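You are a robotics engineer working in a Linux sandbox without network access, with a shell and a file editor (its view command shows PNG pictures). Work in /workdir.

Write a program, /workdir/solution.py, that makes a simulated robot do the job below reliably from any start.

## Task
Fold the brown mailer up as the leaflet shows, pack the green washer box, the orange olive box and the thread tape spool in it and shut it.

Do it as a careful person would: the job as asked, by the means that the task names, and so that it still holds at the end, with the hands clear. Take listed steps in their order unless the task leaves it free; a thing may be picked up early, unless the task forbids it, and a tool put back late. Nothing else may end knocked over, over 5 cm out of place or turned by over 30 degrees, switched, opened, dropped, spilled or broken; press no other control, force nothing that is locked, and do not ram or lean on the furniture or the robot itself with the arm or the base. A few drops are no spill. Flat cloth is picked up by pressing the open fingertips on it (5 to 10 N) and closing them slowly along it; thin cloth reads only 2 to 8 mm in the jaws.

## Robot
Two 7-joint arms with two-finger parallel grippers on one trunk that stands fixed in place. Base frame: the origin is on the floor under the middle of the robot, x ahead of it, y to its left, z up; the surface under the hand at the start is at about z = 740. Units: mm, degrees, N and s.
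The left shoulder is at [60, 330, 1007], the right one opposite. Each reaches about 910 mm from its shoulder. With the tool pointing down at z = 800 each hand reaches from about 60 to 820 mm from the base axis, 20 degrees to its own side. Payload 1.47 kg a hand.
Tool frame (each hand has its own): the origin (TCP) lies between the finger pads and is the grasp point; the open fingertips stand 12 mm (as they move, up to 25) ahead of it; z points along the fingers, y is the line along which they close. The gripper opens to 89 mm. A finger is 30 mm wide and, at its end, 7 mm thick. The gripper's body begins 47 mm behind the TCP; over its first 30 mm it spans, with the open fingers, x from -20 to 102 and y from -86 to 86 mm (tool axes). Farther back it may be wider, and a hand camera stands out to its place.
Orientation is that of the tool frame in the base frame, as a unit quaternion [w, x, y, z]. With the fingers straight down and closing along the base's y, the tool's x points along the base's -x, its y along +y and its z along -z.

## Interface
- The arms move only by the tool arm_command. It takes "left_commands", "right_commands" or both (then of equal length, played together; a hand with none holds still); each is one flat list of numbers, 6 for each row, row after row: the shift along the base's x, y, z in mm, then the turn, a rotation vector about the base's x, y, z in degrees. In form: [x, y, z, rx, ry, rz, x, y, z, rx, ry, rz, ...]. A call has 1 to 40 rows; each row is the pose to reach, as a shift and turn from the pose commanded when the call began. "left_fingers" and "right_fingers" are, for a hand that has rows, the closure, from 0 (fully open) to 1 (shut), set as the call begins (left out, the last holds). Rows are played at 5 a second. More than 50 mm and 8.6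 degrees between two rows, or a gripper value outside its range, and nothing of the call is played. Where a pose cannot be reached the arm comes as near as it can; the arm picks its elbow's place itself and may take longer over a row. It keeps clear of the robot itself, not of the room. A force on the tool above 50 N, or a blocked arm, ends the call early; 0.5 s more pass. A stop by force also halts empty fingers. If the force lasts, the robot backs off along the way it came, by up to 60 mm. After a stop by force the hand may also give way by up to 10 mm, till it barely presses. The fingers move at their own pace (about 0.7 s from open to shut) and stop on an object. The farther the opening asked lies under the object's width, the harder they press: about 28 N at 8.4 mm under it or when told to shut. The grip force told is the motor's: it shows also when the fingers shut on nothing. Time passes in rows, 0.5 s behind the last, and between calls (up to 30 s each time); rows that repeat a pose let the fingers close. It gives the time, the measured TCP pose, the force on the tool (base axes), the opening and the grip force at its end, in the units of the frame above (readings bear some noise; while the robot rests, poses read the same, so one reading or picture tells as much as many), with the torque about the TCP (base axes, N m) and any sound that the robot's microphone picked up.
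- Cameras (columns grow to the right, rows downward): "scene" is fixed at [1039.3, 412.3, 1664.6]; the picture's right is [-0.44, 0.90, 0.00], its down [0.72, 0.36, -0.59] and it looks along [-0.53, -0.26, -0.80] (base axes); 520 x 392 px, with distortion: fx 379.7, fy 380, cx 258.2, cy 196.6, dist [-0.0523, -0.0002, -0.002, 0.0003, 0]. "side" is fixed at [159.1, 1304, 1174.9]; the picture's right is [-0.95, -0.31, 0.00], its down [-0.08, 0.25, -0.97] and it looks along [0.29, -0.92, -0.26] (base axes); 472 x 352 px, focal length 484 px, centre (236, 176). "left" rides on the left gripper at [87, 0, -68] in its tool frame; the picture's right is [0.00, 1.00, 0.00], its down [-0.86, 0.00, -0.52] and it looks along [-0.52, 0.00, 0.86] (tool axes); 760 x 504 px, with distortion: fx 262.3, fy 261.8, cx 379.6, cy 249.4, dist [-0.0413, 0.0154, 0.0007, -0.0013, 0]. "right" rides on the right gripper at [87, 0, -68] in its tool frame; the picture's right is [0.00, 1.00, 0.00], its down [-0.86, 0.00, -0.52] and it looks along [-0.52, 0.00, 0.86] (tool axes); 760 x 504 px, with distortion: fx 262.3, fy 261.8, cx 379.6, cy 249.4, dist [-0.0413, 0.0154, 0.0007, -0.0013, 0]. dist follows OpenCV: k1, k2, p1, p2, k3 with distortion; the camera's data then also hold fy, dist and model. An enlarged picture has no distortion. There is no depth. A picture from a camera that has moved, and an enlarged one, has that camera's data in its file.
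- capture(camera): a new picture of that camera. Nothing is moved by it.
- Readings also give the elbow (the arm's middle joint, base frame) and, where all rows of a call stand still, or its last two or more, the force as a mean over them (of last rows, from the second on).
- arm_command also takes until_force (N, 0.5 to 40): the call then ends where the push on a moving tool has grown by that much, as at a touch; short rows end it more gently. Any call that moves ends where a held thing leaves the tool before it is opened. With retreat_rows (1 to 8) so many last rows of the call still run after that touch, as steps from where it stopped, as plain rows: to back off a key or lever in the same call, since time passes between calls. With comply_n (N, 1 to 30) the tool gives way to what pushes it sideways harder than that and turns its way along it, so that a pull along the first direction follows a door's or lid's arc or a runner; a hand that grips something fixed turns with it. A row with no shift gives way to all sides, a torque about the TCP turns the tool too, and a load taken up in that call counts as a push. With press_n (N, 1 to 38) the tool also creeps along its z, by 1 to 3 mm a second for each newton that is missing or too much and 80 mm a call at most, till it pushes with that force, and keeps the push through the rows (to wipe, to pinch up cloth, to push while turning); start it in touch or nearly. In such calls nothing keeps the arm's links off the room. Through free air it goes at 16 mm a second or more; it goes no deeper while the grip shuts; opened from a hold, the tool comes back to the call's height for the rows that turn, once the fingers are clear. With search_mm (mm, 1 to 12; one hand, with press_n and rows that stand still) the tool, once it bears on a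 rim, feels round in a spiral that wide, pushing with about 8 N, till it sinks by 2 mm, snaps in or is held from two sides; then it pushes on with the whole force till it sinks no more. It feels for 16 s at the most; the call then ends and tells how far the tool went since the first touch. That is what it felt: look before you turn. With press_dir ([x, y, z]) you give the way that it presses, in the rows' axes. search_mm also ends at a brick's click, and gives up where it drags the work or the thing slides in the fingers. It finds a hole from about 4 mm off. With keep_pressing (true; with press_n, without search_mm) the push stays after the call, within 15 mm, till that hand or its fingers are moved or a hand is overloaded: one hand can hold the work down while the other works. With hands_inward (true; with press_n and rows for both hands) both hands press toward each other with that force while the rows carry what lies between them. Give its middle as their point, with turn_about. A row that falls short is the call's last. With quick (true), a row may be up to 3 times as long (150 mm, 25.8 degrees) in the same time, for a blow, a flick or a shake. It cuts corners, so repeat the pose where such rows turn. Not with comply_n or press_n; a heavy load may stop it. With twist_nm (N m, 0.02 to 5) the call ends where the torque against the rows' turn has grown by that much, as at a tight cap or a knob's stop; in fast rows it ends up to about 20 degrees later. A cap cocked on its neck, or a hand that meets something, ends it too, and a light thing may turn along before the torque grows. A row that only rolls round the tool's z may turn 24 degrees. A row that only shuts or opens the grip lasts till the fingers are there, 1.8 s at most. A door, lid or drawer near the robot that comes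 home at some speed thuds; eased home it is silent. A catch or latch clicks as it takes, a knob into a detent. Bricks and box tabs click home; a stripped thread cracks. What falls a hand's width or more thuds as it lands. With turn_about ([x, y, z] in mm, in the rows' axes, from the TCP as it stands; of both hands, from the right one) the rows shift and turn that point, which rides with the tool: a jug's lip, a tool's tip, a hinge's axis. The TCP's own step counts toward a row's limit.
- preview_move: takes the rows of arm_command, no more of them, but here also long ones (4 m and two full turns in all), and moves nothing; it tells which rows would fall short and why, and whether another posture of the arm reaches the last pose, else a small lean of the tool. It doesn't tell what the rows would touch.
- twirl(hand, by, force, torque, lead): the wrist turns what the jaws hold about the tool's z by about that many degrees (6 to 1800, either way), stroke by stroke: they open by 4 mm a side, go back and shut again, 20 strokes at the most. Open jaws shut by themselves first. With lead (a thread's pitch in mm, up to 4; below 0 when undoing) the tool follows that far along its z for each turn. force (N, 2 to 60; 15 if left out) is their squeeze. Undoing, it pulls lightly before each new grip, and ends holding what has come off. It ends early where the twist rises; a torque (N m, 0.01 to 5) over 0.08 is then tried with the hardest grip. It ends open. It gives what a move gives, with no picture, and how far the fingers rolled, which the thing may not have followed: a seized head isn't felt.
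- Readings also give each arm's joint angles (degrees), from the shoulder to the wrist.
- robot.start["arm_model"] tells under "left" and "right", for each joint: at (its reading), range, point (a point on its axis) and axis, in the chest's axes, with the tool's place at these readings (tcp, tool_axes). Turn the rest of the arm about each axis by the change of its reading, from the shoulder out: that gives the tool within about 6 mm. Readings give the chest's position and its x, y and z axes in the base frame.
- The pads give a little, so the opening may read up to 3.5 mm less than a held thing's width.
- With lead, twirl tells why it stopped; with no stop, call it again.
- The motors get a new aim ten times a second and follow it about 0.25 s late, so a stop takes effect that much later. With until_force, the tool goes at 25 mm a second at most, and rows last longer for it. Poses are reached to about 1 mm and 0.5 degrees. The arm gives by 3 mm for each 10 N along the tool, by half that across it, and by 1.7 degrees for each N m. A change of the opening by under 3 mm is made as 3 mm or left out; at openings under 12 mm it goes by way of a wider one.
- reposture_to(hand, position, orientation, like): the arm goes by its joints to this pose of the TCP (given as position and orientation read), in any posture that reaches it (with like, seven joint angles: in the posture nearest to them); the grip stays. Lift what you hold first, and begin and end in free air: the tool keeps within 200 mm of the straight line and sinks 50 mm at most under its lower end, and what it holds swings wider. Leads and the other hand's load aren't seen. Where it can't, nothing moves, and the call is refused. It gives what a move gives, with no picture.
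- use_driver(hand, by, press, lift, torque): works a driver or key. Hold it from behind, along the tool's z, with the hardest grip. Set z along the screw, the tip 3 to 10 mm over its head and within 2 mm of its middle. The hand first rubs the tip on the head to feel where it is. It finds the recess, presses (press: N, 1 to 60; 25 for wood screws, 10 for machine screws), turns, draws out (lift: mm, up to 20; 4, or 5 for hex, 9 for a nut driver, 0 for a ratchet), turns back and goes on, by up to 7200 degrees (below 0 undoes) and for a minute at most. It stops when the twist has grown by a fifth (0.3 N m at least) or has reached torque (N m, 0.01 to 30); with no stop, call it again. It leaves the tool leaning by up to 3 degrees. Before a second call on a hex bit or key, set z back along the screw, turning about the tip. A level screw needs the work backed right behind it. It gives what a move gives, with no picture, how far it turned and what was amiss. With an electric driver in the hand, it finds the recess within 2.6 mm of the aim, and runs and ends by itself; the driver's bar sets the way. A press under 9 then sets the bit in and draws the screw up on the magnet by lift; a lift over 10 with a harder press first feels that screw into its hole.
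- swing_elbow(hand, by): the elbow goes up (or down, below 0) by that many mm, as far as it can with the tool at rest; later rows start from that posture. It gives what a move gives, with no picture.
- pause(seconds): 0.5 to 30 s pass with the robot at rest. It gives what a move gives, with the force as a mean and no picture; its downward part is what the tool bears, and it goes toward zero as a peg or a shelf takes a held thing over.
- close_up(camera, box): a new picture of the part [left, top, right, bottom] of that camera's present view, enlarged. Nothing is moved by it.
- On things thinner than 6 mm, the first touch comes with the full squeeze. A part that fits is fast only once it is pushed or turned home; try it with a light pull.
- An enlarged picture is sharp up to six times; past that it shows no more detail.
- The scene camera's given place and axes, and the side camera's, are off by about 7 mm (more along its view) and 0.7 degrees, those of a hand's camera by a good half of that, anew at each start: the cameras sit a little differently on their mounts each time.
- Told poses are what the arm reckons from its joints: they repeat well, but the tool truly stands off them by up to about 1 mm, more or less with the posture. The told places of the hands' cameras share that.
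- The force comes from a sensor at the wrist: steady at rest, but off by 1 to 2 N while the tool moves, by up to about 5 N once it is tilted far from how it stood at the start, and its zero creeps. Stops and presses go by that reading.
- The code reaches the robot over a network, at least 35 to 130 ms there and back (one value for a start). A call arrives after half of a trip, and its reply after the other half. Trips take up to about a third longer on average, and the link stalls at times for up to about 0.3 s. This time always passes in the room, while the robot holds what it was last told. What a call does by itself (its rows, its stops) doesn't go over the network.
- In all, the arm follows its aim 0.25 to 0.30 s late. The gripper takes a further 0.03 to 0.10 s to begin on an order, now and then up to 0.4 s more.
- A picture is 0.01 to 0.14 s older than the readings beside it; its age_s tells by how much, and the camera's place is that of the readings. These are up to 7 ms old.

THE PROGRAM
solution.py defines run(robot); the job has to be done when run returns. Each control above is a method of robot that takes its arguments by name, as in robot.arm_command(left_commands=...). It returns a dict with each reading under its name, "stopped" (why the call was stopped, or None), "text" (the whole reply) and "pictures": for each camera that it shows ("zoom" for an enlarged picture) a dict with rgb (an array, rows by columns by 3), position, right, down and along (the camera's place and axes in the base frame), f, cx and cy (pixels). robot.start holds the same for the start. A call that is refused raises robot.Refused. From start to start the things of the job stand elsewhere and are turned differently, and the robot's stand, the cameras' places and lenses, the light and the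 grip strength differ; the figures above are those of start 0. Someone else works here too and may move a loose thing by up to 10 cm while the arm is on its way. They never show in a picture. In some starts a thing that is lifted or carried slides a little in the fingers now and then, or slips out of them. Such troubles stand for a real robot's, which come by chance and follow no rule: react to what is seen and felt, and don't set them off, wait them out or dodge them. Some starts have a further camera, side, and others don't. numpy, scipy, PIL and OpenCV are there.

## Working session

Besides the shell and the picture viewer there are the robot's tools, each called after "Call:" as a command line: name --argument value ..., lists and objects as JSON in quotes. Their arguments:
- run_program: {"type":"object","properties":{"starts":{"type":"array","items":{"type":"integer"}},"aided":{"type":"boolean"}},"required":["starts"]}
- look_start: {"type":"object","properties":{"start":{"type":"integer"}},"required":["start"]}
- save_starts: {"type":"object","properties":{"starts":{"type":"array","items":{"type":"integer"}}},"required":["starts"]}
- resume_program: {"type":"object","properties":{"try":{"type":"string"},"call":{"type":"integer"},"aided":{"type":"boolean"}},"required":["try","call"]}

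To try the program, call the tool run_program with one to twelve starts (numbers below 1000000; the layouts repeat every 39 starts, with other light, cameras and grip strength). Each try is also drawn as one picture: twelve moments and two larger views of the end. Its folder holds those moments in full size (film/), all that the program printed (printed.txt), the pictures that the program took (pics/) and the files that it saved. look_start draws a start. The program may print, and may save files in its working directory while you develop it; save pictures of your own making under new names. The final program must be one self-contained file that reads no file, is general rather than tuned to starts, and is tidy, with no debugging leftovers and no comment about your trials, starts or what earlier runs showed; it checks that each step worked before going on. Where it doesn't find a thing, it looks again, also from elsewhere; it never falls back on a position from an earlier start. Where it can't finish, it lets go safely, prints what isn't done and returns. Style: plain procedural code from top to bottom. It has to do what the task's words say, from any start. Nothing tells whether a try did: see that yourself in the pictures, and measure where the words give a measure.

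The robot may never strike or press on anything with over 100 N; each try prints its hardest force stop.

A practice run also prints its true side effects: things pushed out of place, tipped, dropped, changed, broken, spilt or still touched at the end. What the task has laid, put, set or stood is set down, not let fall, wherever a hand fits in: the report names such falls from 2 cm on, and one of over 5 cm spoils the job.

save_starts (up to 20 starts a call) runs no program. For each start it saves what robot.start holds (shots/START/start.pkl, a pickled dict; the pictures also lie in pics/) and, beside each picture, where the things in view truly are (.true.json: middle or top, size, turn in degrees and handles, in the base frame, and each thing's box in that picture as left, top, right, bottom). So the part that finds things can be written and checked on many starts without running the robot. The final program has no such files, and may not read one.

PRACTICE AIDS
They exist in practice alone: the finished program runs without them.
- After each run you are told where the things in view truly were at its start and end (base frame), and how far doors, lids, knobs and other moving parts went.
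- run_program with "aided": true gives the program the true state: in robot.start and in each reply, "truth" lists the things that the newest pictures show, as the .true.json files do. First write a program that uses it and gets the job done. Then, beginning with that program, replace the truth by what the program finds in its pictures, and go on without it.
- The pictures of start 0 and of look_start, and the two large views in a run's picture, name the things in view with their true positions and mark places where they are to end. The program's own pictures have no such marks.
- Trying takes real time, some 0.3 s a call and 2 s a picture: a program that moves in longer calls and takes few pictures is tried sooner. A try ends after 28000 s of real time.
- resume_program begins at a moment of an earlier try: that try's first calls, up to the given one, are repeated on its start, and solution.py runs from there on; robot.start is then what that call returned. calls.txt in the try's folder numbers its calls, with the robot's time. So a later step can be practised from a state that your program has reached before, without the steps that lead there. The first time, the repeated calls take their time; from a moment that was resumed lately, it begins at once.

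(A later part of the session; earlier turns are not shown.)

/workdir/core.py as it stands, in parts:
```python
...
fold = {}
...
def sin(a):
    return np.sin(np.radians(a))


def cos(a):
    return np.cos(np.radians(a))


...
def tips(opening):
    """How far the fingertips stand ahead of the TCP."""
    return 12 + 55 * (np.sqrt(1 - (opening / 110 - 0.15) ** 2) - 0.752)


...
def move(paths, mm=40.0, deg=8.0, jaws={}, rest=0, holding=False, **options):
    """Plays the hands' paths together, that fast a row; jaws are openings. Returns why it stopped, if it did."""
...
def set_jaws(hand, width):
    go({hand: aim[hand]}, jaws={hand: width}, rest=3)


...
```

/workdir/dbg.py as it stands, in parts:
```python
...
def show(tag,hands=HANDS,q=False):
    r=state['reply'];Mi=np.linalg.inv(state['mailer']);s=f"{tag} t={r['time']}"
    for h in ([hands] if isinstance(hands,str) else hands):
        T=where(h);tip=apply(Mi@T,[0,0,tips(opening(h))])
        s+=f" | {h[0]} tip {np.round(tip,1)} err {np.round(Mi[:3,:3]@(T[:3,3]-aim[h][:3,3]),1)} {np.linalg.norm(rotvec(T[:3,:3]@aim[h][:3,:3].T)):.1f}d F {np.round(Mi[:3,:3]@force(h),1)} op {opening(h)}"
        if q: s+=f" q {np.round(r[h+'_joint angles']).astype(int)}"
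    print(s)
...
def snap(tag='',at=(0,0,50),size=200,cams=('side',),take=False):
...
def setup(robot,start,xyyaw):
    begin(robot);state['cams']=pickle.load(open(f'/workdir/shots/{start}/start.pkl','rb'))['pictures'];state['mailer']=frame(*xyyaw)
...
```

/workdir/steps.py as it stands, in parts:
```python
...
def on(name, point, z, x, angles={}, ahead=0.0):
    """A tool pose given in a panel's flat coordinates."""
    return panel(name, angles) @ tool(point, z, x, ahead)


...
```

```bash
cd /workdir; cat steps.py; cat dbg.py; cat e6.py; cat geo.py; cat last.sh mk.sh
```

```text
# ---------------------------------------------------------------- the steps

def on(name, point, z, x, angles={}, ahead=0.0):
    """A tool pose given in a panel's flat coordinates."""
    return panel(name, angles) @ tool(point, z, x, ahead)


def finger_at(point, normal, z, x, width, finger):
    """The tool pose in which one fingertip (+1 or -1 along the tool's y) touches a card's face."""
    T = tool(np.zeros(3), z, x)
    centre = point + normal * (3.5 + CARD / 2)
    T[:3, 3] = centre - T[:3, 2] * (tips(width) - 3.5) - T[:3, 1] * finger * (width / 2 + 3.5)
    return T


def bear_down(hand, newtons=22.0):
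    """Lowers the fingertips onto the card and leaves them pressing straight down."""
    go({hand: aim[hand]}, rest=2)
    idle = force(hand)
    if not move({hand: shifted(hand, -20 * Z)}, mm=2, until_force=3):
        raise Failed('the hand found nothing to press on')
    outward = unit((aim[hand][:3, 3] - [60, -330 * SIGN[hand], 0]) * [1, 1, 0])
    error = -newtons * Z
    for _ in range(4):
        step = error * [0.25, 0.25, 0.42] + 0.12 * error[2] * outward
        go({hand: pose(aim[hand][:3, 3] + step, aim[hand][:3, :3])}, mm=4, rest=2)
        error = force(hand) - idle - newtons * Z
        if np.linalg.norm(error[:2]) < 2 and abs(error[2]) < 0.2 * newtons:
            break


def lift(hand, height):
    go({hand: shifted(hand, height * Z)})
    aim[hand] = where(hand)


def slide_blank(target):
    M = state['mailer']

    def spot(h, height):
        return M @ tool([SIGN[h] * 200, 0, height], -Z, SIGN[h] * X, tips(0))

    for h in HANDS:
        swing_to(h, spot(h, 80), 0)
    go({h: spot(h, 5) for h in HANDS})
    move({h: aim[h] for h in HANDS}, rest=10, press_n=8)
    show('pressed')
    go({h: [between(M, target, t) @ np.linalg.inv(M) @ aim[h] for t in np.linspace(0.2, 1, 5)] for h in HANDS}, mm=6, deg=2, press_n=8, rest=2)
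    show('slid')
    go({h: shifted(h, 60 * Z) for h in HANDS})
    aim.update({h: where(h) for h in HANDS})
    state['mailer'] = target


def raise_front():
    M = state['mailer']
    back = [0, 56.5, 0]
    lean = np.array([0, -sin(20), -cos(20)])
    swing_to('left', on('base', [-20, 95, 70], lean, Y, ahead=tips(60)), 60)
    go({'left': on('base', [-20, 95, 12], lean, Y, ahead=tips(60))})
    bear_down('left')
    show('held', 'left')

    def ramp(book, depth, width=60):
        edge = apply(turn_about(back, -X * book), [35, -125.3, -CARD / 2])
        rise = max(60, book)
        z = np.array([0, cos(rise), -sin(rise)])
        return M @ tool(edge + np.cross(X, z) * width / 2, z, -X, tips(width) - depth)

    def gripped(book, front):
        return M @ turn_about(back, -X * book) @ np.linalg.inv(M) @ on('front wall', [35, -116.5, 0], Y, -X, {'front wall': front})

    swing_to('right', M @ pose([0, -15, 80]) @ np.linalg.inv(M) @ ramp(0, 15), 60)
    go({'right': [M @ pose([0, -12, 0]) @ np.linalg.inv(M) @ ramp(0, 15), ramp(0, 15)]}, mm=15)
    show('edge', 'right', True)
    for a, b in ((0, 10), (10, 30), (30, 60)):
        go({'right': [ramp(t, 15 + t / 5) for t in np.linspace(a, b, 6)]}, mm=12, rest=1)
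        show(f'ramp{b}', 'right')
        snap(f'ramp{b}', size=260)
    go({'right': gripped(66, 0)}, jaws={'right': 0}, mm=4, rest=3)
    show('gripped', 'right')
    if opening('right') < 1.5:
        raise Failed('the front wall is not in the jaws')
    go({'right': [gripped(b, 0) for b in np.linspace(66, 90, 5)]}, mm=15)
    show('book', q=True)
    snap('book', size=260)
    go({'right': [gripped(b, 90 - b) for b in np.linspace(90, 50, 6)]}, mm=15)
    show('back')
    lift('left', 15)
    go({'left': [shifted('left', [0, 0, 40]), shifted('left', [-230, 0, 120])]})
    go({'right': [gripped(b, 90 - b) for b in np.linspace(50, 0, 8)]}, mm=12)
    show('down', 'right')
    fold.update({'front wall': 90, 'back wall': 48})
    snap('down', size=260)


def front_grip(x, camera, angle=90.0, out=0.0):
    return on('front wall', [x, -116.5, 0], Y, camera * X, {'front wall': angle}, out)


def crease_walls():
    go({'right': [front_grip(35, -1, a) for a in np.linspace(90, 138, 6)]}, mm=12, rest=1)
    show('front138', 'right')
    go({'right': [front_grip(35, -1, a) for a in np.linspace(138, 50, 10)]}, mm=12)

    def wing(wall, lid, out=0, raised=0):
        hinge = state['mailer'] @ turn_about([0, -56.5, 0], X * raised) @ np.linalg.inv(state['mailer'])
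        return hinge @ on('lid', [-126, 192, 0], [cos(25), -sin(25), 0], -Y, {'back wall': wall, 'lid': lid}, out)

    now = fold['back wall']
    swing_to('left', wing(now, 0, 70), 45)
    go({'left': wing(now, 0)}, mm=15)
    set_jaws('left', 0)
    show('wing', HANDS, True)
    if opening('left') < 1.5:
        raise Failed('the wing is not in the jaws')
    for a, b in ((now, 90), (90, 120), (120, 148)):
        go({'left': [wing(t, np.interp(t, [100, 148], [0, -20]), 0, np.interp(t, [now, 70], [0, 2])) for t in np.linspace(a, b, 6)]}, mm=12, rest=2)
        show(f'page{b}')
    snap(f'page{b}', size=200)
    go({'left': [wing(t, -6, 0, 1) for t in np.linspace(135, 76, 8)]}, mm=12)
    show('returned')
    set_jaws('left', 45)
    go({'left': wing(76, -6, 80), 'right': [front_grip(35, -1, a) for a in np.linspace(50, 77, 4)]}, mm=20)
    fold.update({'front wall': 77, 'back wall': 74, 'lid': -6})


def let_go_front(hand):
    set_jaws(hand, 45)
    lift(hand, 75)


def hold_front(hand):
    s = SIGN[hand]
    swing_to(hand, front_grip(s * 42, s, 90, 75), 60)
    go({hand: front_grip(s * 42, s)}, mm=15)
    set_jaws(hand, 0)
    show('hold', hand, True)
    if opening(hand) < 1.5:
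        raise Failed('the front wall is not in the jaws')
    fold['front wall'] = 90


def peg(hand, wall, angle, radius):
    s, (_, up, at) = SIGN[hand], CREASES[wall + ' wall']
    rise, height, camera, swings = (34, 30, -Y, [-10, -5, 15, 35]) if wall == 'back' else (60, 26, s * X, [-10, 0, 10, 20])
    swing = np.interp(angle, [-25, 0, 60, 160], swings)
    T = tool(np.zeros(3), -cos(rise) * (s * cos(swing) * X - sin(swing) * up) - sin(rise) * Z, camera)
    lean = np.interp(angle, [-34, 0], [58, 72]) if wall == 'back' else 90
    W = panel(wall + ' wall', {wall + ' wall': lean}, np.eye(4))
    face = W[:3, :3] @ [s * sin(angle), 0, -cos(angle)]
    point = apply(W, np.array([s * (90 + radius * cos(angle)), 0, radius * sin(angle)]) + up * (at + height))
    T[:3, 3] = point + face * (5.5 + np.abs(face @ T[:3, :2]) @ [11, 2]) - T[:3, 2] * (tips(0) - 4)
    T[2, 3] += max(0, 21 - apply(T, [0, 0, tips(0)])[2])
    return state['mailer'] @ T


def fold_ears(hand):
    outward = state['mailer'][:3, 0] * SIGN[hand]
    for wall, top in (('back', 160), ('front', 155)):
        start = peg(hand, wall, -34, 41)
        swing_to(hand, pose(55 * outward + 70 * Z) @ start, 0)
        go({hand: [pose(45 * outward + 10 * Z) @ start, start]}, mm=20)
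        go({hand: [peg(hand, wall, t, np.interp(t, [30, 90], [40, 34])) for t in np.linspace(-12, top, 15)]}, mm=10, rest=2)
        show('ear', hand)
        snap(f'{hand} {wall} ear', at=(SIGN[hand] * 70, 0, 50), size=140, cams=('side',) if hand == 'right' else ('scene',))
        last = peg(hand, wall, 70, 36)
        go({hand: [peg(hand, wall, t, 34) for t in np.linspace(top, 85, 6)] + [last, pose(50 * outward + 20 * Z) @ last, pose(70 * outward + 90 * Z) @ last]}, mm=15)
        fold[f'{hand} {wall} ear'] = 83


def settle(hand):
    """Takes the load off a hand by aiming it where it stands."""
    for _ in range(2):
        go({hand: where(hand)}, mm=5, rest=2)


def pinch_ears(hand):
    def pads(y, z, tilt, out=0):
        return on('base', [SIGN[hand] * 90.5, y, z], [0, sin(tilt), -cos(tilt)], -Y, ahead=tips(0) + out)

    swing_to(hand, pads(14, 29, 30, 90), 40)
    go({hand: pads(14, 29, 30)}, mm=15)
    set_jaws(hand, 0)
    show('pinched', HANDS, True)
    snap('pinched', at=(90, 0, 40), size=120)
    for y, z, tilt in ((6, 13, 15), (-1, 2, 0), (-4, -4, 0), (-6, -9, 0)):
        go({hand: pads(y, z, tilt)}, mm=3, deg=4, rest=2)
        show('pushed', HANDS, True)
        snap('pushed', at=(90, 0, 40), size=120)
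        if force(hand)[2] > 33:
            break
    settle(hand)
    show('settled')
    fold.update({'back wall': 90, f'{hand} back ear': 90, f'{hand} front ear': 90})


def lid_push(angle):
    P = panel('lid', {'lid': angle}, np.eye(4))
    return state['mailer'] @ finger_at(apply(P, [-40, 208, 0]), P[:3, 2], [0.25, 0.62, -0.74], -X, 0, 0)


def open_lid_wide():
    swing_to('left', lid_push(20), 0)
    go({'left': [lid_push(a) for a in (0, -25, -47, -25, 0)]}, mm=12)
    fold['lid'] = -28


def roll_side(hand):
    s, holder, M = SIGN[hand], OTHER[hand], state['mailer']
    cam = ('scene',) if hand == 'left' else ('side',)

    def jaws(u, z, rise, width, lean=6):
        inward = np.array([-s * sin(rise), 0, cos(rise)])
        along = np.array([-s * cos(rise), 0, -sin(rise)]) * cos(lean) + Y * sin(lean)
        return on('base', np.array([s * u, -27, z]) + inward * width / 2, along, Y, ahead=tips(width))

    level = aim[holder]
    swing_to(hand, jaws(310, 90, 40, 60), 60)
    go({holder: pose(112 * Z) @ level, hand: jaws(310, 30, 40, 60)}, mm=15)
    go({hand: [jaws(290, 14, 40, 60), jaws(262, 14, 40, 60)]}, mm=15)
    show('under', HANDS, True)
    go({holder: [pose(80 * Z) @ level, level], hand: [aim[hand], jaws(236, 15, 40, 60)]}, mm=12)
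    for path in ([(200, 41, 40), (165, 57, 40), (136, 58, 40), (96.5, 52, 40)], [(96, 48, 55), (96, 45, 68), (96, 42, 90)]):
        go({hand: [jaws(*p, 60) for p in path]}, mm=8, deg=4, rest=2)
        show(f'plough{path[-1]}', HANDS, True)
        snap(f'{path[-1]}', at=(s * 80, 0, 60), size=150, cams=cam)
    for width, z in ((46, 40), (32, 37), (20, 36)):
        go({hand: jaws(96, z, 90, width)}, jaws={hand: width}, rest=2)
    show(f'close{width}')
    snap(f'close{width}', at=(s * 80, 0, 40), size=120, cams=cam)
    go({hand: jaws(94.8, 35, 90, 9.7)}, jaws={hand: 0}, rest=4)
    show('squeezed')
    snap('squeezed', at=(s * 80, 0, 40), size=120, cams=cam)
    for down in (5, 5):
        go({hand: shifted(hand, -down * Z)}, mm=2, rest=2)
        show('down')
        snap('down', at=(s * 80, 0, 40), size=120, cams=cam)
    settle(hand)
    set_jaws(hand, 24)
    snap('test', at=(s * 80, 0, 40), size=120, cams=cam)
    set_jaws(hand, 0)

# ================= debugging helpers (not for the final program)
import pickle
from PIL import Image
SHEET=[]
np.set_printoptions(suppress=True,linewidth=200)
def note(r):
    extra=[l for l in r['text'].split('\n') if not l.startswith(('time','left_','right_','chest')) and 'joints allow' not in l and 'changed by as much' not in l and l.strip()]
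    if extra: print('   !!',[e[:150] for e in extra])
def show(tag,hands=HANDS,q=False):
    r=state['reply'];Mi=np.linalg.inv(state['mailer']);s=f"{tag} t={r['time']}"
    for h in ([hands] if isinstance(hands,str) else hands):
        T=where(h);tip=apply(Mi@T,[0,0,tips(opening(h))])
        s+=f" | {h[0]} tip {np.round(tip,1)} err {np.round(Mi[:3,:3]@(T[:3,3]-aim[h][:3,3]),1)} {np.linalg.norm(rotvec(T[:3,:3]@aim[h][:3,:3].T)):.1f}d F {np.round(Mi[:3,:3]@force(h),1)} op {opening(h)}"
        if q: s+=f" q {np.round(r[h+'_joint angles']).astype(int)}"
    print(s)
def dproject(c,P):
    P=np.asarray(P,float)-c['position'];d=P@c['along'];x=P@c['right']/d;y=P@c['down']/d
    return np.stack([c['cx']+c['f']*x,c['cy']+c.get('fy',c['f'])*y],-1)
def shortname(n): return ''.join(w[0].upper() if w in('left','right') else w[:2] for w in n.split())
def truths(rs,take=False):
    T={}
    for r in rs:
        for t in r.get('truth',[]): T[t['name']]=t
    A={n[13:]:t['now'] for n,t in T.items() if 'now' in t}
    m=T.get('brown mailer')
    print('   ANG',' '.join(f"{shortname(n)}={a:.0f}" for n,a in sorted(A.items()) if abs(a)>=1.5),(m['centre'],m['yaw'],m['tilt']) if m else None)
    if take:
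        fold.update(A)
        if m: state['mailer']=truepose(T)
    state['T']=T
    return A
def truepose(T):
    from scipy.optimize import least_squares
    m=T['brown mailer']
    def res(p):
        M=frame(*p);e=list(np.array(m['centre'][:2])-p[:2])+[(p[2]-m['yaw'])*2]
        for n,t in T.items():
            if 'pivot' in t and CREASES[n[13:]][0]=='base':
                _,o,d=CREASES[n[13:]];e+=list(apply(M,o*d)[:2]-t['pivot'][:2])
        return e
    return frame(*least_squares(res,[*m['centre'][:2],m['yaw']]).x)
def add(im,tag):
    im=cv2.resize(np.ascontiguousarray(im),(440,330),interpolation=cv2.INTER_AREA);cv2.putText(im,tag,(4,16),0,.55,(255,255,0),1);SHEET.append(im)
    L=SHEET;c=min(4,len(L));L=L+[L[0]*0]*(-len(L)%c)
    Image.fromarray(np.vstack([np.hstack(L[i:i+c]) for i in range(0,len(L),c)])).save('sheet.png')
def snap(tag='',at=(0,0,50),size=200,cams=('side',),take=False):
    rs=[]
    for cam in cams:
        if cam in HANDS:
            r=state['robot'].capture(camera=cam);rs.append(r);add(r['pictures'][cam]['rgb'],tag);continue
        c=state['cams'][cam];P=apply(state['mailer'],at);u,v=dproject(c,P);w=size*c['f']/((P-c['position'])@c['along'])
        H,W=c['rgb'].shape[:2]
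        r=state['robot'].close_up(camera=cam,box=[float(max(0,u-w)),float(max(0,v-w*.75)),float(min(W,u+w)),float(min(H,v+w*.75))]);rs.append(r)
        add(r['pictures']['zoom']['rgb'],tag)
    print(tag,end='');return truths(rs,take)
def frame(x,y,yaw): return pose([x,y,741.3],rot([0,0,yaw]))
def setup(robot,start,xyyaw):
    begin(robot);state['cams']=pickle.load(open(f'/workdir/shots/{start}/start.pkl','rb'))['pictures'];state['mailer']=frame(*xyyaw)
def run(robot):
    try: exp(robot)
    except (Failed,robot.Refused) as e:
        print('FAILED',e);show('end',q=True);snap('failed',cams=('side','scene'))
    print('\n'*3000)
def exp(robot):
    setup(robot,16,(419.5,0,-88.7));fold.update({'front wall':90,'back wall':36})
    crease_walls()
    let_go_front('right')
    hold_front('right')
    fold_ears('left')
    let_go_front('right');go({'right':shifted('right',[150,0,30])})
    hold_front('left')
    fold_ears('right')
    pinch_ears('right')
    let_go_front('left')
    open_lid_wide()
    snap('wide',size=200)
    roll_side('left')
exec(open('/workdir/k2.py').read().split("if __name__")[0])
def mir(p,s): return [(s*x,y) for x,y in p]
OUT={'base':[(-93.3,-56.5),(93.3,-56.5),(93.3,56.5),(-93.3,56.5)],
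 'front wall':[(-90,-125.3),(90,-125.3),(90,-56.5),(-90,-56.5)],'back wall':[(-90,56.5),(90,56.5),(90,125.6),(-90,125.6)],
 'lid':[(-82,125.6),(82,125.6),(82,235),(-82,235)],'tuck flap':[(-76,235),(76,235),(76,287),(66,297),(-66,297),(-76,287)]}
ear=[(90,59.6),(137.5,59.6),(141.5,63.5),(141.5,108.4),(117.3,121.9),(90,123.6)]
for n,s in SIGN.items():
    OUT[f'{n} back ear']=mir(ear,s);OUT[f'{n} front ear']=[(s*x,-y) for x,y in ear]
    OUT[f'{n} outer wall']=mir([(93.3,-58),(162.4,-58),(162.4,58),(93.3,58)],s)
    OUT[f'{n} wall top']=mir([(162.4,-56),(169.1,-54),(169.1,54),(162.4,56)],s)
    OUT[f'{n} inner wall']=mir([(169.1,-54),(235.5,-51),(235.5,51),(169.1,54)],s)
    OUT[f'{n} lid wing']=mir([(82,128),(100.8,133.6),(117,145.4),(130.8,160.6),(141,175),(141,207.4),(82,228.4)],s)
def boxpts(f,z0,z1,step=4):
    P=[]
    for z in np.linspace(z0,z1,int(abs(z1-z0)/step)+2):
        x0,x1,y0,y1=f(z)
        xs=np.linspace(x0,x1,int((x1-x0)/step)+2);ys=np.linspace(y0,y1,int(abs(y1-y0)/step)+2)
        if z in(z0,z1): P+=[(x,y,z) for x in xs for y in ys]
        else: P+=[(x,y,z) for x in xs for y in(y0,y1)]+[(x,y,z) for x in(x0,x1) for y in ys]
    return np.array(P)
_g={}
def gripper(w):
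    if w not in _g:
        t=tips(w);G={}
        for s in(1,-1):
            G['finger'+'+-'[s<0]]=boxpts(lambda z:(-15,15,s*w/2,s*(w/2+np.interp(t-z,[0,38,46],[7,14,17]))),t,t-46,2.5)
            G['knuckle'+'+-'[s<0]]=boxpts(lambda z:(-12,12,s*np.interp(z,[-47,t-46],[min(w/2,15),w/2]),s*np.interp(z,[-80,-62,t-61,t-46],[45,max(56,w/2+40),w/2+32,w/2+17])),t-46,-80)
        G['body']=boxpts(lambda z:(-np.interp(z,[-140,-77,-47],[38,24,20]),np.interp(z,[-140,-77,-47],[38,24,20]),-np.interp(z,[-140,-100,-47],[40,52,45]),np.interp(z,[-140,-100,-47],[40,52,45])),-47,-140)
        G['camera']=np.vstack([apply(pose([87,0,-68],rot([0,-31,0])),boxpts(lambda z:(-17,17,-17,17),0,-36)),boxpts(lambda z:(np.interp(z,[-125,-85],[30,80]),np.interp(z,[-125,-85],[44,94]),-5,5),-85,-125)])
        G['plug']=boxpts(lambda z:(-50,-25,-18,18),-85,-125)
        G['wrist']=np.array([(45*cos(a),45*sin(a),z) for a in range(0,360,10) for z in range(-150,-300,-6)])
        _g[w]=G
    return _g[w]
def pdist(P,poly):
    poly=np.array(poly,float);q=P[:,:2];d=np.full(len(q),1e9);ins=np.zeros(len(q),bool)
    for a,b in zip(poly,np.roll(poly,-1,0)):
        t=np.clip((q-a)@(b-a)/((b-a)@(b-a)),0,1);d=np.minimum(d,np.linalg.norm(q-a-t[:,None]*(b-a),axis=1))
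        ins^=((a[1]>q[:,1])!=(b[1]>q[:,1]))&(q[:,0]<(b[0]-a[0])*(q[:,1]-a[1])/(b[1]-a[1]+1e-12)+a[0])
    d[ins]=0
    return np.hypot(d,np.maximum(np.abs(P[:,2])-1.5,0))
def clear(T,w,angles={},limit=8,skip=(),other=None):
    out=[]
    G={k:apply(T,P) for k,P in gripper(w).items()}
    for n in OUT:
        if n in skip: continue
        Pi=np.linalg.inv(panel(n,angles))
        for k,P in G.items():
            d=pdist(apply(Pi,P),OUT[n]).min()
            if d<limit: out.append(f'{k}|{n}:{d:.0f}')
    for k,P in G.items():
        if P[:,2].min()-740<limit: out.append(f'{k}|table:{P[:,2].min()-740:.0f}')
    if other:
        from scipy.spatial import cKDTree
        for k2,Q in gripper(other[1]).items():
            tr=cKDTree(apply(other[0],Q))
            for k,P in G.items():
                d=tr.query(P)[0].min()
                if d<limit+12: out.append(f'{k}|OTHER {k2}:{d:.0f}')
    return ' '.join(out)
def trace(h,path,el=0):
    q=None
    for T in path:
        q,m=joints_for(h,T,el,None if q is None else [q]);print('   ',np.round(q).astype(int),round(m))
def place(x,y,yaw): state['mailer']=pose([x,y,741.3],rot([0,0,yaw]))
#!/bin/bash
d=$(ls -d /workdir/runs/* | tail -1); echo $d; grep -v '^$' $d/printed.txt | cut -c1-${W:-230}; [ -f $d/sheet.png ] && cp $d/sheet.png /workdir/v/sheet.png; true
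#!/bin/bash
cat "$@" > /workdir/solution.py; python3 -m py_compile /workdir/solution.py
```

```bash
cd /workdir; ./last.sh | tail -60; ls runs | tail -5; ls runs/024_start16 runs/024_start16/pics | head -80; cat runs/024_start16/calls.txt | tail -30 | cut -c1-200
```

```text
/workdir/runs/024_start16
front138 t=90.2 | r tip [ 34.3 -30.9  23.4] err [-0.7 -0.3  0.2] 0.1d F [-0.1 -0.2  3. ] op 3.1
wing t=102.8 | l tip [-103.2  157.3   73.3] err [-0.1 -0.2 -0.1] 0.2d F [ 0.2  0.2 -0.1] op 3.1 q [-4 53  2 85 63 92 96] | r tip [ 33.9 -80.   26.7] err [-1.  -1.1  0. ] 0.3d F [ 0.5 -0.7  5.3] op 2.9 q [ 67   4  -9 151 -91  32  5
page90 t=107.0 | l tip [-103.6   52.2  128.9] err [-0.5 -0.   0.1] 0.4d F [-0.5  2.2  0.8] op 2.9 | r tip [ 33.8 -80.3  26.6] err [-1.  -1.3  0. ] 0.6d F [ 0.9 -1.1  5.3] op 2.9
page120 t=109.7 | l tip [-103.8   -1.8  114. ] err [-0.7  0.5  0.3] 0.7d F [-0.4  3.   1. ] op 3.1 | r tip [ 34.1 -80.7  26.7] err [-0.7 -1.8  0.1] 0.6d F [ 1.2 -1.6  5.7] op 3.1
page148 t=111.9 | l tip [-103.7  -37.4   86.3] err [-0.5  1.4  4.7] 1.8d F [-1.2 -0.  13.3] op 3.6 | r tip [ 34.  -81.1  26.7] err [-0.8 -2.1  0.1] 0.5d F [ 0.8 -1.8  5.5] op 2.9
page148   ANG frwa=50 Lbaea=-6 li=-7 ([417.0, 1.0, 741.0], -88.0, 0)
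returned t=116.0 | l tip [-103.    90.5  122.1] err [0.1 0.3 0. ] 0.2d F [-0.3  0.8 -0.7] op 2.9 | r tip [ 34.1 -80.7  26.6] err [-0.8 -1.7  0. ] 0.3d F [ 0.3 -2.1  5.4] op 2.9
hold t=132.9 | r tip [ 41.8 -56.1  35.1] err [-0.3  0.4  0.3] 0.2d F [ 0.  -0.1  1.1] op 2.9 q [ 42   7   2 139  -1  34 132]
ear t=144.6 | l tip [-59.2  45.5  33.8] err [ 0.2 -0.6  0.5] 0.2d F [-0.7 -0.2  0.5] op 0.0
left back ear   ANG bawa=55 frwa=90 Lbaea=140 ([420.0, -1.0, 742.0], -89.0, 0)
ear t=158.6 | l tip [-61.5 -33.3  23. ] err [ 0.1 -0.1  0.5] 0.3d F [-0.8  0.8 -0.2] op 0.0
left front ear   ANG bawa=58 frwa=90 Lbaea=74 Lfrea=156 ([419.0, -1.0, 741.0], -88.0, 0)
hold t=175.5 | l tip [-42.2 -56.8  35.2] err [-0.2 -0.3  0.4] 0.2d F [-0.1 -0.2  0.9] op 2.9 q [ 39   7   4 139  -1  34 135]
ear t=187.7 | r tip [59.3 45.3 33.1] err [-0.1 -0.7 -0.2] 0.3d F [ 0.8 -0.2  1.2] op 0.0
right back ear   ANG bawa=55 frwa=90 Lbaea=74 Lfrea=83 Rbaea=141 ([420.0, 0.0, 742.0], -88.0, 0)
ear t=203.1 | r tip [ 62.5 -32.3  23. ] err [0.8 0.8 0.5] 0.4d F [1.2 1.2 0.2] op 0.0
right front ear   ANG bawa=57 frwa=90 Lbaea=74 Lfrea=83 Rbaea=75 Rfrea=157 ([419.0, -1.0, 742.0], -89.0, 0)
pinched t=217.3 | l tip [-41.9 -56.4  35.3] err [0.1 0.  0.5] 0.2d F [-0.3 -0.2  1.5] op 2.9 q [ 39   7   4 139  -1  34 136] | r tip [91.  13.9 28.9] err [ 0.5 -0.3  0. ] 0.2d F [-0.  -0.4  1.1] op 3.1 q [ 31   8   1 145 -87  15 -
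pinched   ANG bawa=60 frwa=90 Lbaea=74 Lfrea=83 Rbaea=89 Rfrea=89 ([420.0, 0.0, 742.0], -89.0, 0)
pushed t=220.1 | l tip [-41.8 -56.1  35.3] err [0.1 0.4 0.5] 0.2d F [-0.2  1.7  0.9] op 2.9 q [ 39   7   4 139  -1  34 136] | r tip [87.8 10.6 24. ] err [-2.5  4.1 11. ] 1.2d F [ 1.7 -1.4 20.2] op 3.1 q [  22    9   10  145  -38  
pushed   ANG bawa=67 frwa=90 Lbaea=74 Lfrea=83 Rbaea=93 Rfrea=93 ([420.0, 0.0, 741.0], -88.0, 0)
pushed t=222.7 | l tip [-41.7 -56.5  35.3] err [0.2 0.3 0.5] 1.0d F [0.2 2.7 1.3] op 3.1 q [ 39   8   4 139   0  34 135] | r tip [88.5  7.  14.4] err [-1.9  7.5 12.6] 1.3d F [ 1.5  1.9 21.5] op 3.1 q [  12   14   21  136  -11   30
pushed   ANG bawa=79 frwa=92 Lbaea=74 Lfrea=83 Rbaea=91 Rfrea=92 ([419.0, 0.0, 742.0], -88.0, 0)
pushed t=225.2 | l tip [-41.8 -56.6  35.1] err [0.1 0.3 0.4] 1.2d F [0.5 3.1 1.3] op 3.6 q [ 39   8   4 139   0  34 135] | r tip [87.9  5.5  9.7] err [-2.5  8.9 13.9] 1.4d F [ 1.5  4.  23. ] op 3.1 q [  12   15   21  136  -12   29
pushed   ANG bawa=84 frwa=92 Lbaea=74 Lfrea=83 Rbaea=91 Rfrea=92 ([419.0, 0.0, 742.0], -88.0, 0)
pushed t=227.7 | l tip [-41.8 -56.8  35.2] err [0.1 0.1 0.5] 1.2d F [0.  2.5 1.6] op 3.6 q [ 39   8   4 139   0  34 135] | r tip [88.3  4.3  5.2] err [-2.1  9.6 14.4] 1.6d F [ 1.6  4.4 24. ] op 3.1 q [  12   15   21  137  -12   28
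pushed   ANG bawa=90 frwa=92 Lbaea=74 Lfrea=83 Rbaea=91 Rfrea=92 ([418.0, 0.0, 742.0], -88.0, 0)
settled t=231.9 | l tip [-42.1 -56.7  35.2] err [-0.2 -0.1  0.4] 0.5d F [-1.9 -0.5  1.3] op 3.1 | r tip [89.1  4.6  5.9] err [ 0.2 -0.   0.1] 0.0d F [ 1.6 -0.8  0.7] op 3.1
wide   ANG bawa=86 frwa=89 li=-13 Rbaea=90 Rfrea=90 ([423.0, 1.0, 742.0], -89.0, 0)
under t=252.5 | l tip [-242.5  -27.6   36.9] err [ 0.2 -0.5 -0.1] 0.2d F [ 0.2  0.3 -0.3] op 60.0 q [-17   6   3 153  69  55 -69] | r tip [ 89.3   4.7 117.8] err [0.4 0.2 0. ] 0.2d F [-0.1  0.  -0.4] op 3.1 q [   9    0   24  132 
plough(96.5, 52, 40) t=260.2 | l tip [-77.8 -26.7  75.4] err [-0.5  0.3  0.4] 0.2d F [-1.9 -0.5  0.3] op 60.4 q [  0  -1  20 153  93  43 -58] | r tip [89.2  4.4  7.4] err [ 0.3 -0.2  1.6] 0.1d F [1.  0.3 4. ] op 3.1 q [  11   15  
(96.5, 52, 40)   ANG bawa=86 frwa=89 Lbaea=90 Lfrea=90 Linwa=11 Louwa=90 Lwato=42 Rbaea=90 Rfrea=90 ([420.0, 0.0, 742.0], -88.0, 0)
plough(96, 42, 90) t=265.2 | l tip [-65.3 -27.2  42.4] err [ 0.6 -0.2  0.4] 0.2d F [ 0.2 -0.4  1.5] op 60.4 q [ 13   6  26 142 -14  28  52] | r tip [89.2  4.1  7.3] err [ 0.3 -0.5  1.5] 0.1d F [ 0.8 -0.   4.1] op 3.1 q [  11   15 
(96, 42, 90)   ANG bawa=86 frwa=89 Lbaea=90 Lfrea=90 Linwa=20 Louwa=90 Lwato=99 Rbaea=91 Rfrea=91 ([419.0, 0.0, 741.0], -88.0, 0)
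   !! ['stopped in row 3 (left hand): the held thing left the tool; the commanded pose is now the measured one']
close20 t=271.5 | l tip [-85.8 -27.2  36. ] err [ 0.2 -0.1  0. ] 0.3d F [1.6 0.  1.6] op 20.8 | r tip [88.5  3.8  7.5] err [-0.3 -0.7  1.7] 0.2d F [-0.9 -0.4  0.3] op 3.1
close20   ANG bawa=86 frwa=89 Lbaea=90 Lfrea=90 Linwa=62 Louwa=90 Lwato=99 Rbaea=90 Rfrea=90 ([419.0, 1.0, 742.0], -89.0, 0)
squeezed t=274.5 | l tip [-88.1 -26.3  36.4] err [1.6 0.7 1.5] 0.7d F [3.2 0.7 2. ] op 19.6 | r tip [88.   3.6  7.5] err [-0.8 -1.   1.7] 0.2d F [-2.2 -0.9  0.2] op 3.1
squeezed   ANG bawa=86 frwa=89 Lbaea=89 Lfrea=89 Linwa=67 Louwa=89 Lwato=96 Rbaea=89 Rfrea=89 ([420.0, 3.0, 742.0], -89.0, 0)
down t=278.2 | l tip [-88.1 -26.1  36.4] err [1.6 0.9 6.5] 0.7d F [-0.2 -3.7 14. ] op 19.6 | r tip [88.3  3.5  7.5] err [-0.5 -1.1  1.7] 0.2d F [-2.1 -0.9  0.2] op 3.1
down   ANG bawa=86 frwa=89 Lbaea=89 Lfrea=90 Linwa=68 Louwa=89 Lwato=95 Rbaea=89 Rfrea=89 ([420.0, 2.0, 741.0], -89.0, 0)
down t=281.3 | l tip [-88.2 -26.   36.3] err [ 1.5  1.  11.4] 0.6d F [-4.3 -7.9 26.9] op 19.6 | r tip [88.5  3.4  7.5] err [-0.3 -1.1  1.7] 0.1d F [-1.5 -0.4 -0.1] op 3.1
down   ANG bawa=86 frwa=89 Lbaea=89 Lfrea=90 Linwa=69 Louwa=89 Lwato=94 Rbaea=89 Rfrea=89 ([420.0, 2.0, 741.0], -89.0, 0)
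test   ANG bawa=86 frwa=89 Lbaea=89 Lfrea=89 Linwa=67 Louwa=89 Lwato=92 Rbaea=89 Rfrea=89 ([420.0, 2.0, 741.0], -89.0, 0)
020_start16
021_start16
022_start16
023_start16
024_start16
runs/024_start16:
calls.txt
film
film.png
pics
printed.txt
sheet.png
solution.py

runs/024_start16/pics:
061_zoom.json
061_zoom.png
074_zoom.json
074_zoom.png
093_zoom.json
093_zoom.png
100_zoom.json
100_zoom.png
116_zoom.json
116_zoom.png
124_zoom.json
124_zoom.png
131_zoom.json
131_zoom.png
133_zoom.json
133_zoom.png
135_zoom.json
135_zoom.png
137_zoom.json
137_zoom.png
140_zoom.json
140_zoom.png
149_zoom.json
149_zoom.png
157_zoom.json
157_zoom.png
159_zoom.json
159_zoom.png
164_zoom.json
164_zoom.png
167_zoom.json
167_zoom.png
169_zoom.json
169_zoom.png
171_zoom.json
171_zoom.png
175_zoom.json
175_zoom.png
112 234.8 s arm_command
113 237.5 s reposture_to
114 239.3 s arm_command
115 243.0 s arm_command
116 243.1 s close_up
117 246.9 s reposture_to
118 248.8 s arm_command
119 251.0 s arm_command
120 252.5 s arm_command
121 255.1 s arm_command
122 260.2 s arm_command
123 260.3 s close_up
124 265.2 s arm_command
125 265.3 s close_up
126 267.7 s arm_command
127 269.2 s arm_command
128 270.2 s arm_command
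129 271.5 s arm_command
130 271.6 s close_up
131 274.5 s arm_command
132 274.6 s close_up
133 278.2 s arm_command
134 278.3 s close_up
135 281.3 s arm_command
136 281.4 s close_up
137 284.6 s arm_command
138 285.8 s arm_command
139 287.5 s arm_command
140 287.5 s close_up
141 290.9 s arm_command
```

View /workdir/v/sheet.png

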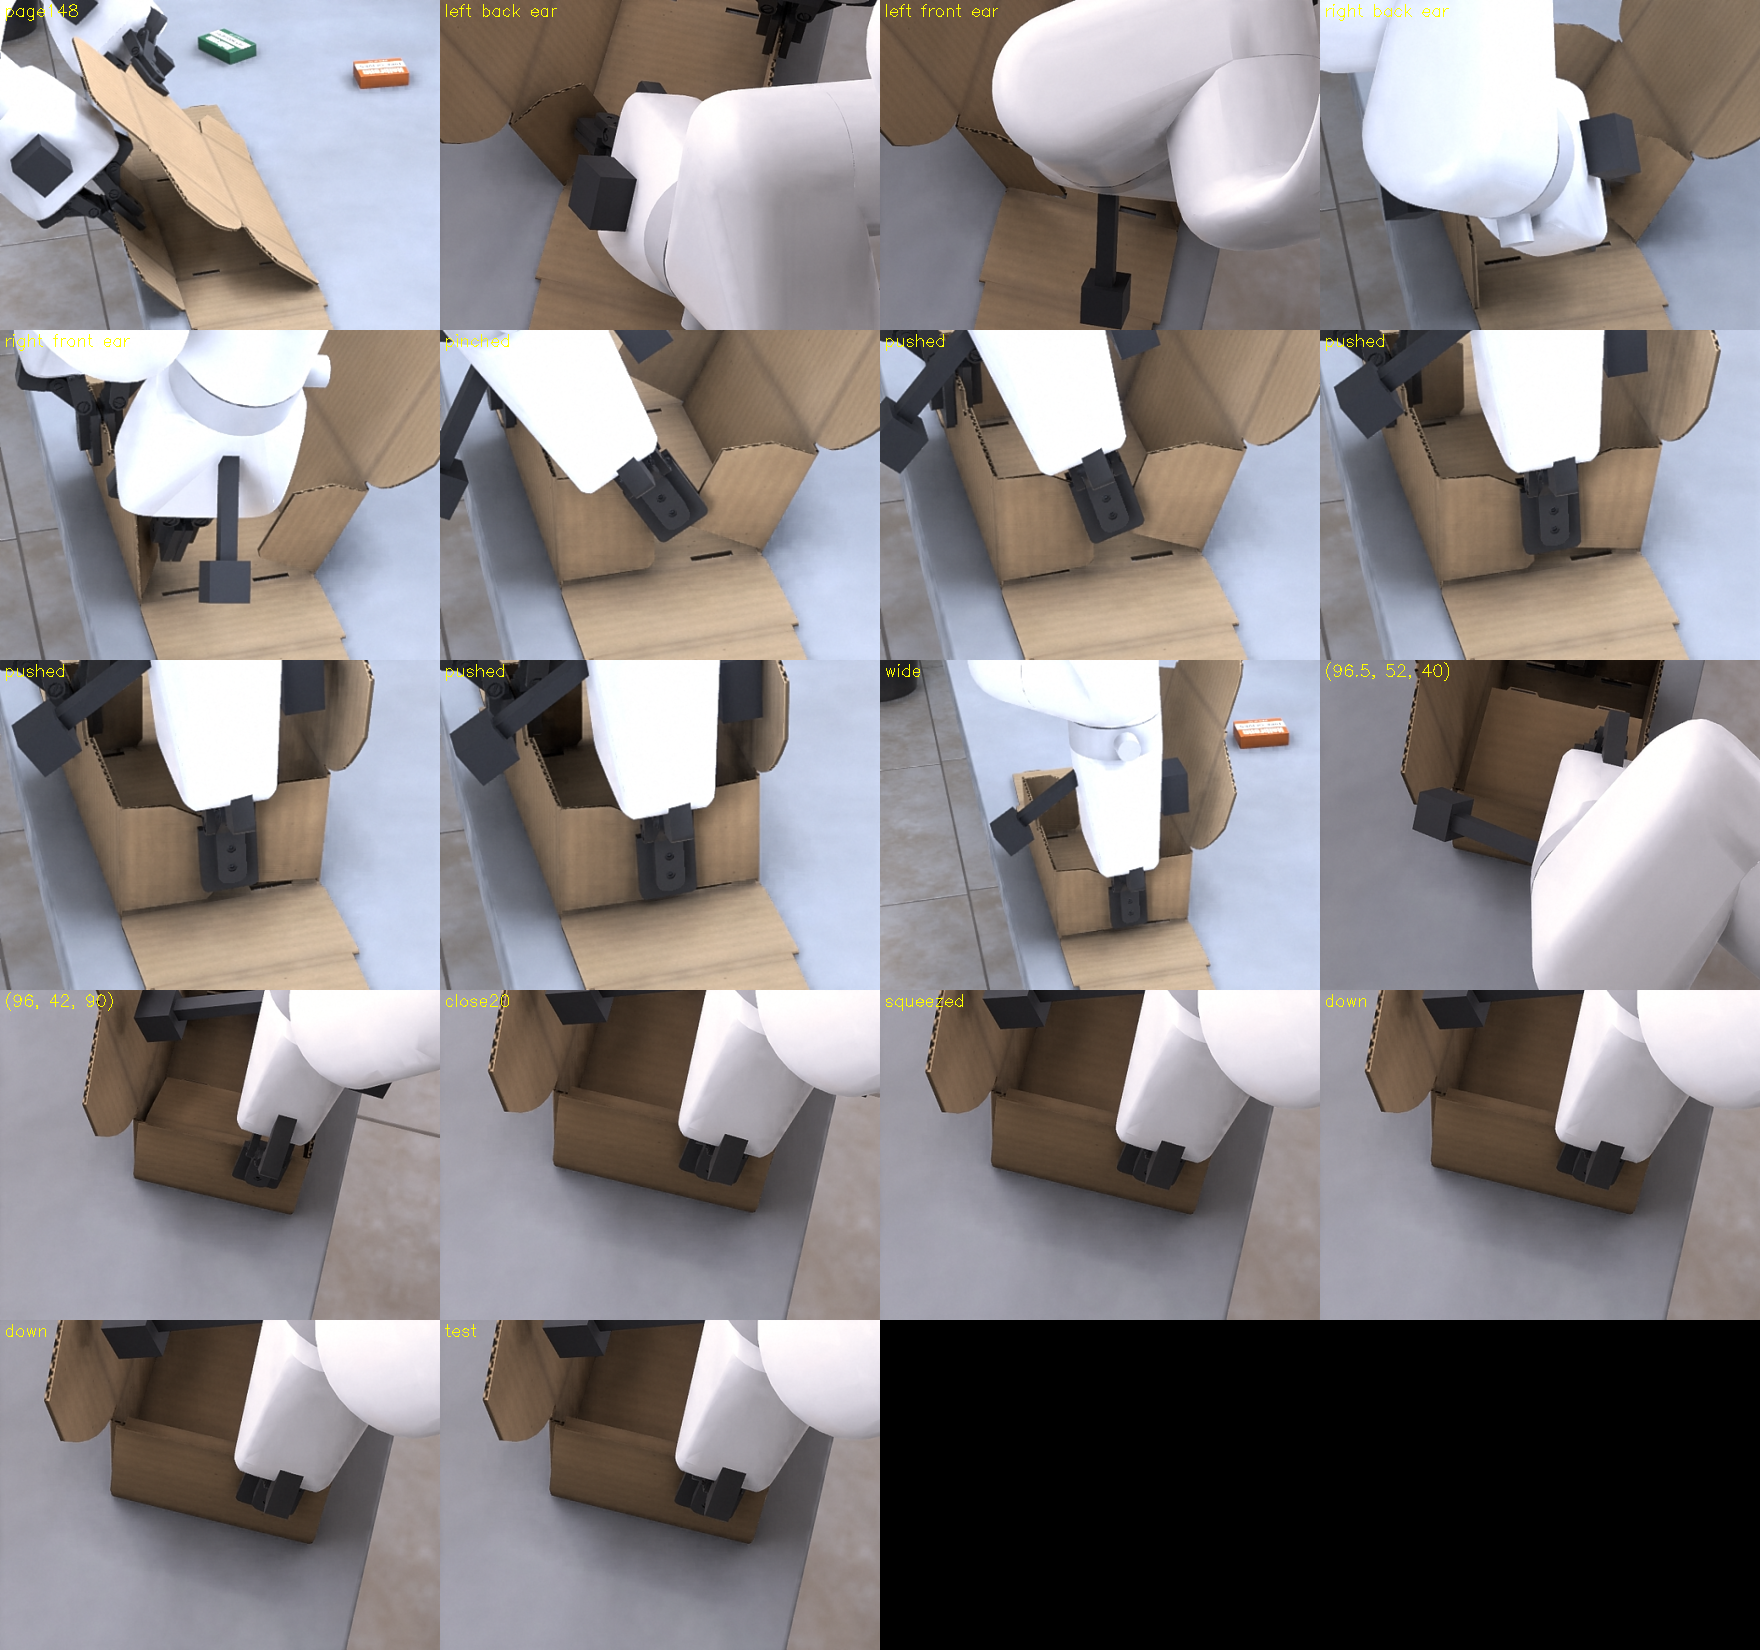

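```bash
cd /workdir; cat > e7.py <<'EOF'
def exp(robot):
    setup(robot,16,(419.5,0,-88.7));fold.update({'front wall':90,'back wall':90})
    hand='left';s=-1;cam=('scene',)
    def jaws(u, z, rise, width, lean=6):
        inward = np.array([-s * sin(rise), 0, cos(rise)])
        along = np.array([-s * cos(rise), 0, -sin(rise)]) * cos(lean) + Y * sin(lean)
        return on('base', np.array([s * u, -27, z]) + inward * width / 2, along, Y, ahead=tips(width))
    for width, z in ((46, 32), (36, 22), (36,8)):
        move({hand: jaws(96, z, 90, width)}, jaws={hand: width}, rest=2, mm=6)
        show(f'close{width}')
        snap(f'close{width}', at=(s * 80, 0, 40), size=120, cams=cam)
    for width in (24,16):
        move({hand: jaws(95.5, 7, 90, width)}, jaws={hand: width}, rest=3, mm=3)
        show(f'close{width}')
        snap(f'close{width}', at=(s * 80, 0, 40), size=120, cams=cam)
    move({hand: jaws(94.8, 7, 90, 9.7)}, jaws={hand: 0}, rest=4)
    show('squeezed')
    snap('squeezed', at=(s * 80, 0, 40), size=120, cams=cam)
    set_jaws(hand, 22)
    show('test')
    snap('test', at=(s * 80, 0, 40), size=120, cams=cam)
    set_jaws(hand, 0)
    show('again')
    snap('again', at=(s * 80, 0, 40), size=120, cams=cam)
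EOF
./mk.sh core.py steps.py dbg.py e7.py
```

```text
(no output)
```

Call:
resume_program --try "024_start16" --call 125 --aided true

```text
start 16: the program ran to its end; ended at 283 s after 17 calls; force stops 0; side effects: spares mailer right front ear is still touched; spares mailer right back ear is still touched; spares mailer left side is still touched; spares mailer left inner is still touched; picture: runs/025_start16/film.png
truly, at the start (base frame, mm): brown mailer middle [484.0, 11.0, 741.0], turned -81.0 degrees; green washer box middle [501.0, 378.0, 748.0], turned 117.0 degrees; brown mailer inside top [488.0, 11.0, 743.0], turned -81.0 degrees; orange olive box middle [654.0, 259.0, 748.0], turned 175.0 degrees; thread tape spool middle [534.0, -312.0, 748.0], turned 70.0 degrees; brown mailer right front ear middle [414.0, -118.0, 741.0], turned to -0.0 degrees (shut 90.0, open 0.0); brown mailer front wall middle [394.0, -4.0, 741.0], turned to 0.0 degrees (shut 90.0, open 0.0); brown mailer right outer wall middle [505.0, -116.0, 741.0], turned to -0.0 degrees (shut 90.0, open 0.0); brown mailer left inner wall middle [451.0, 211.0, 741.0], turned to 0.0 degrees (shut 90.0, open 0.0); brown mailer left wall top middle [457.0, 174.0, 741.0], turned to 0.0 degrees (shut 90.0, open 0.0); brown mailer right wall top middle [511.0, -153.0, 741.0], turned to 0.0 degrees (shut 90.0, open 0.0); brown mailer left outer wall middle [463.0, 137.0, 741.0], turned to -0.0 degrees (shut 90.0, open 0.0); brown mailer left front ear middle [376.0, 109.0, 741.0], turned to -0.0 degrees (shut 90.0, open 0.0); brown mailer right inner wall middle [517.0, -190.0, 741.0], turned to 0.0 degrees (shut 90.0, open 0.0); brown mailer left back ear middle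 [553.0, 139.0, 741.0], turned to 0.0 degrees (shut 90.0, open 0.0); brown mailer right back ear middle [591.0, -88.0, 741.0], turned to 0.0 degrees (shut 90.0, open 0.0)
truly, at the end (base frame, mm): brown mailer middle [420.0, 0.0, 742.0], turned -89.0 degrees; green washer box middle [501.0, 378.0, 748.0], turned 117.0 degrees; brown mailer inside top [424.0, 0.0, 743.0], turned -89.0 degrees; orange olive box middle [654.0, 259.0, 748.0], turned 175.0 degrees; thread tape spool middle [534.0, -312.0, 748.0], turned 70.0 degrees; brown mailer left front ear middle [386.0, 90.0, 775.0], turned to 89.5 degrees (shut 90.0, open 0.0); brown mailer left outer wall middle [418.0, 94.0, 776.0], turned to 89.8 degrees (shut 90.0, open 0.0); brown mailer left inner wall middle [418.0, 87.0, 778.0], turned to 99.6 degrees (shut 90.0, open 0.0); brown mailer right back ear middle [456.0, -89.0, 776.0], turned to 90.0 degrees (shut 90.0, open 0.0); brown mailer right front ear middle [390.0, -90.0, 775.0], turned to 90.0 degrees (shut 90.0, open 0.0); brown mailer left wall top middle [418.0, 90.0, 811.0], turned to 80.8 degrees (shut 90.0, open 0.0); brown mailer right outer wall middle [423.0, -128.0, 742.0], turned to 0.3 degrees (shut 90.0, open 0.0); brown mailer left back ear middle [452.0, 91.0, 776.0], turned to 89.5 degrees (shut 90.0, open 0.0); brown mailer right wall top middle [424.0, -165.0, 742.0], turned to 0.1 degrees (shut 90.0, open 0.0); brown mailer front wall middle [363.0, -1.0, 776.0], turned to 88.6 degrees (shut 90.0, open 0.0); brown mailer back wall middle [479.0, 2.0, 776.0], turned to 85.7 degrees (shut 90.0, open 0.0)
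truly, parts that move: brown mailer right front ear turns from 90 (shut) to 0 (open) degrees: -0 at the start, -2.8 to 157.5 on the way, 90 at the end; brown mailer front wall turns from 90 (shut) to 0 (open) degrees: 0 at the start, 0 to 137.6 on the way, 88.6 at the end; brown mailer right outer wall turns from 90 (shut) to 0 (open) degrees: -0 at the start, -0 to 1.4 on the way, 0.3 at the end; brown mailer left inner wall turns from 90 (shut) to 0 (open) degrees: 0 at the start, 0 to 108.6 on the way, 99.6 at the end; brown mailer left wall top turns from 90 (shut) to 0 (open) degrees: 0 at the start, -0.1 to 98.9 on the way, 80.8 at the end; brown mailer right wall top turns from 90 (shut) to 0 (open) degrees: 0 at the start, -0.1 to 0.1 on the way, 0.1 at the end; brown mailer left outer wall turns from 90 (shut) to 0 (open) degrees: -0 at the start, -0 to 90.4 on the way, 89.8 at the end; brown mailer left front ear turns from 90 (shut) to 0 (open) degrees: -0 at the start, -2.8 to 156.3 on the way, 89.5 at the end
```

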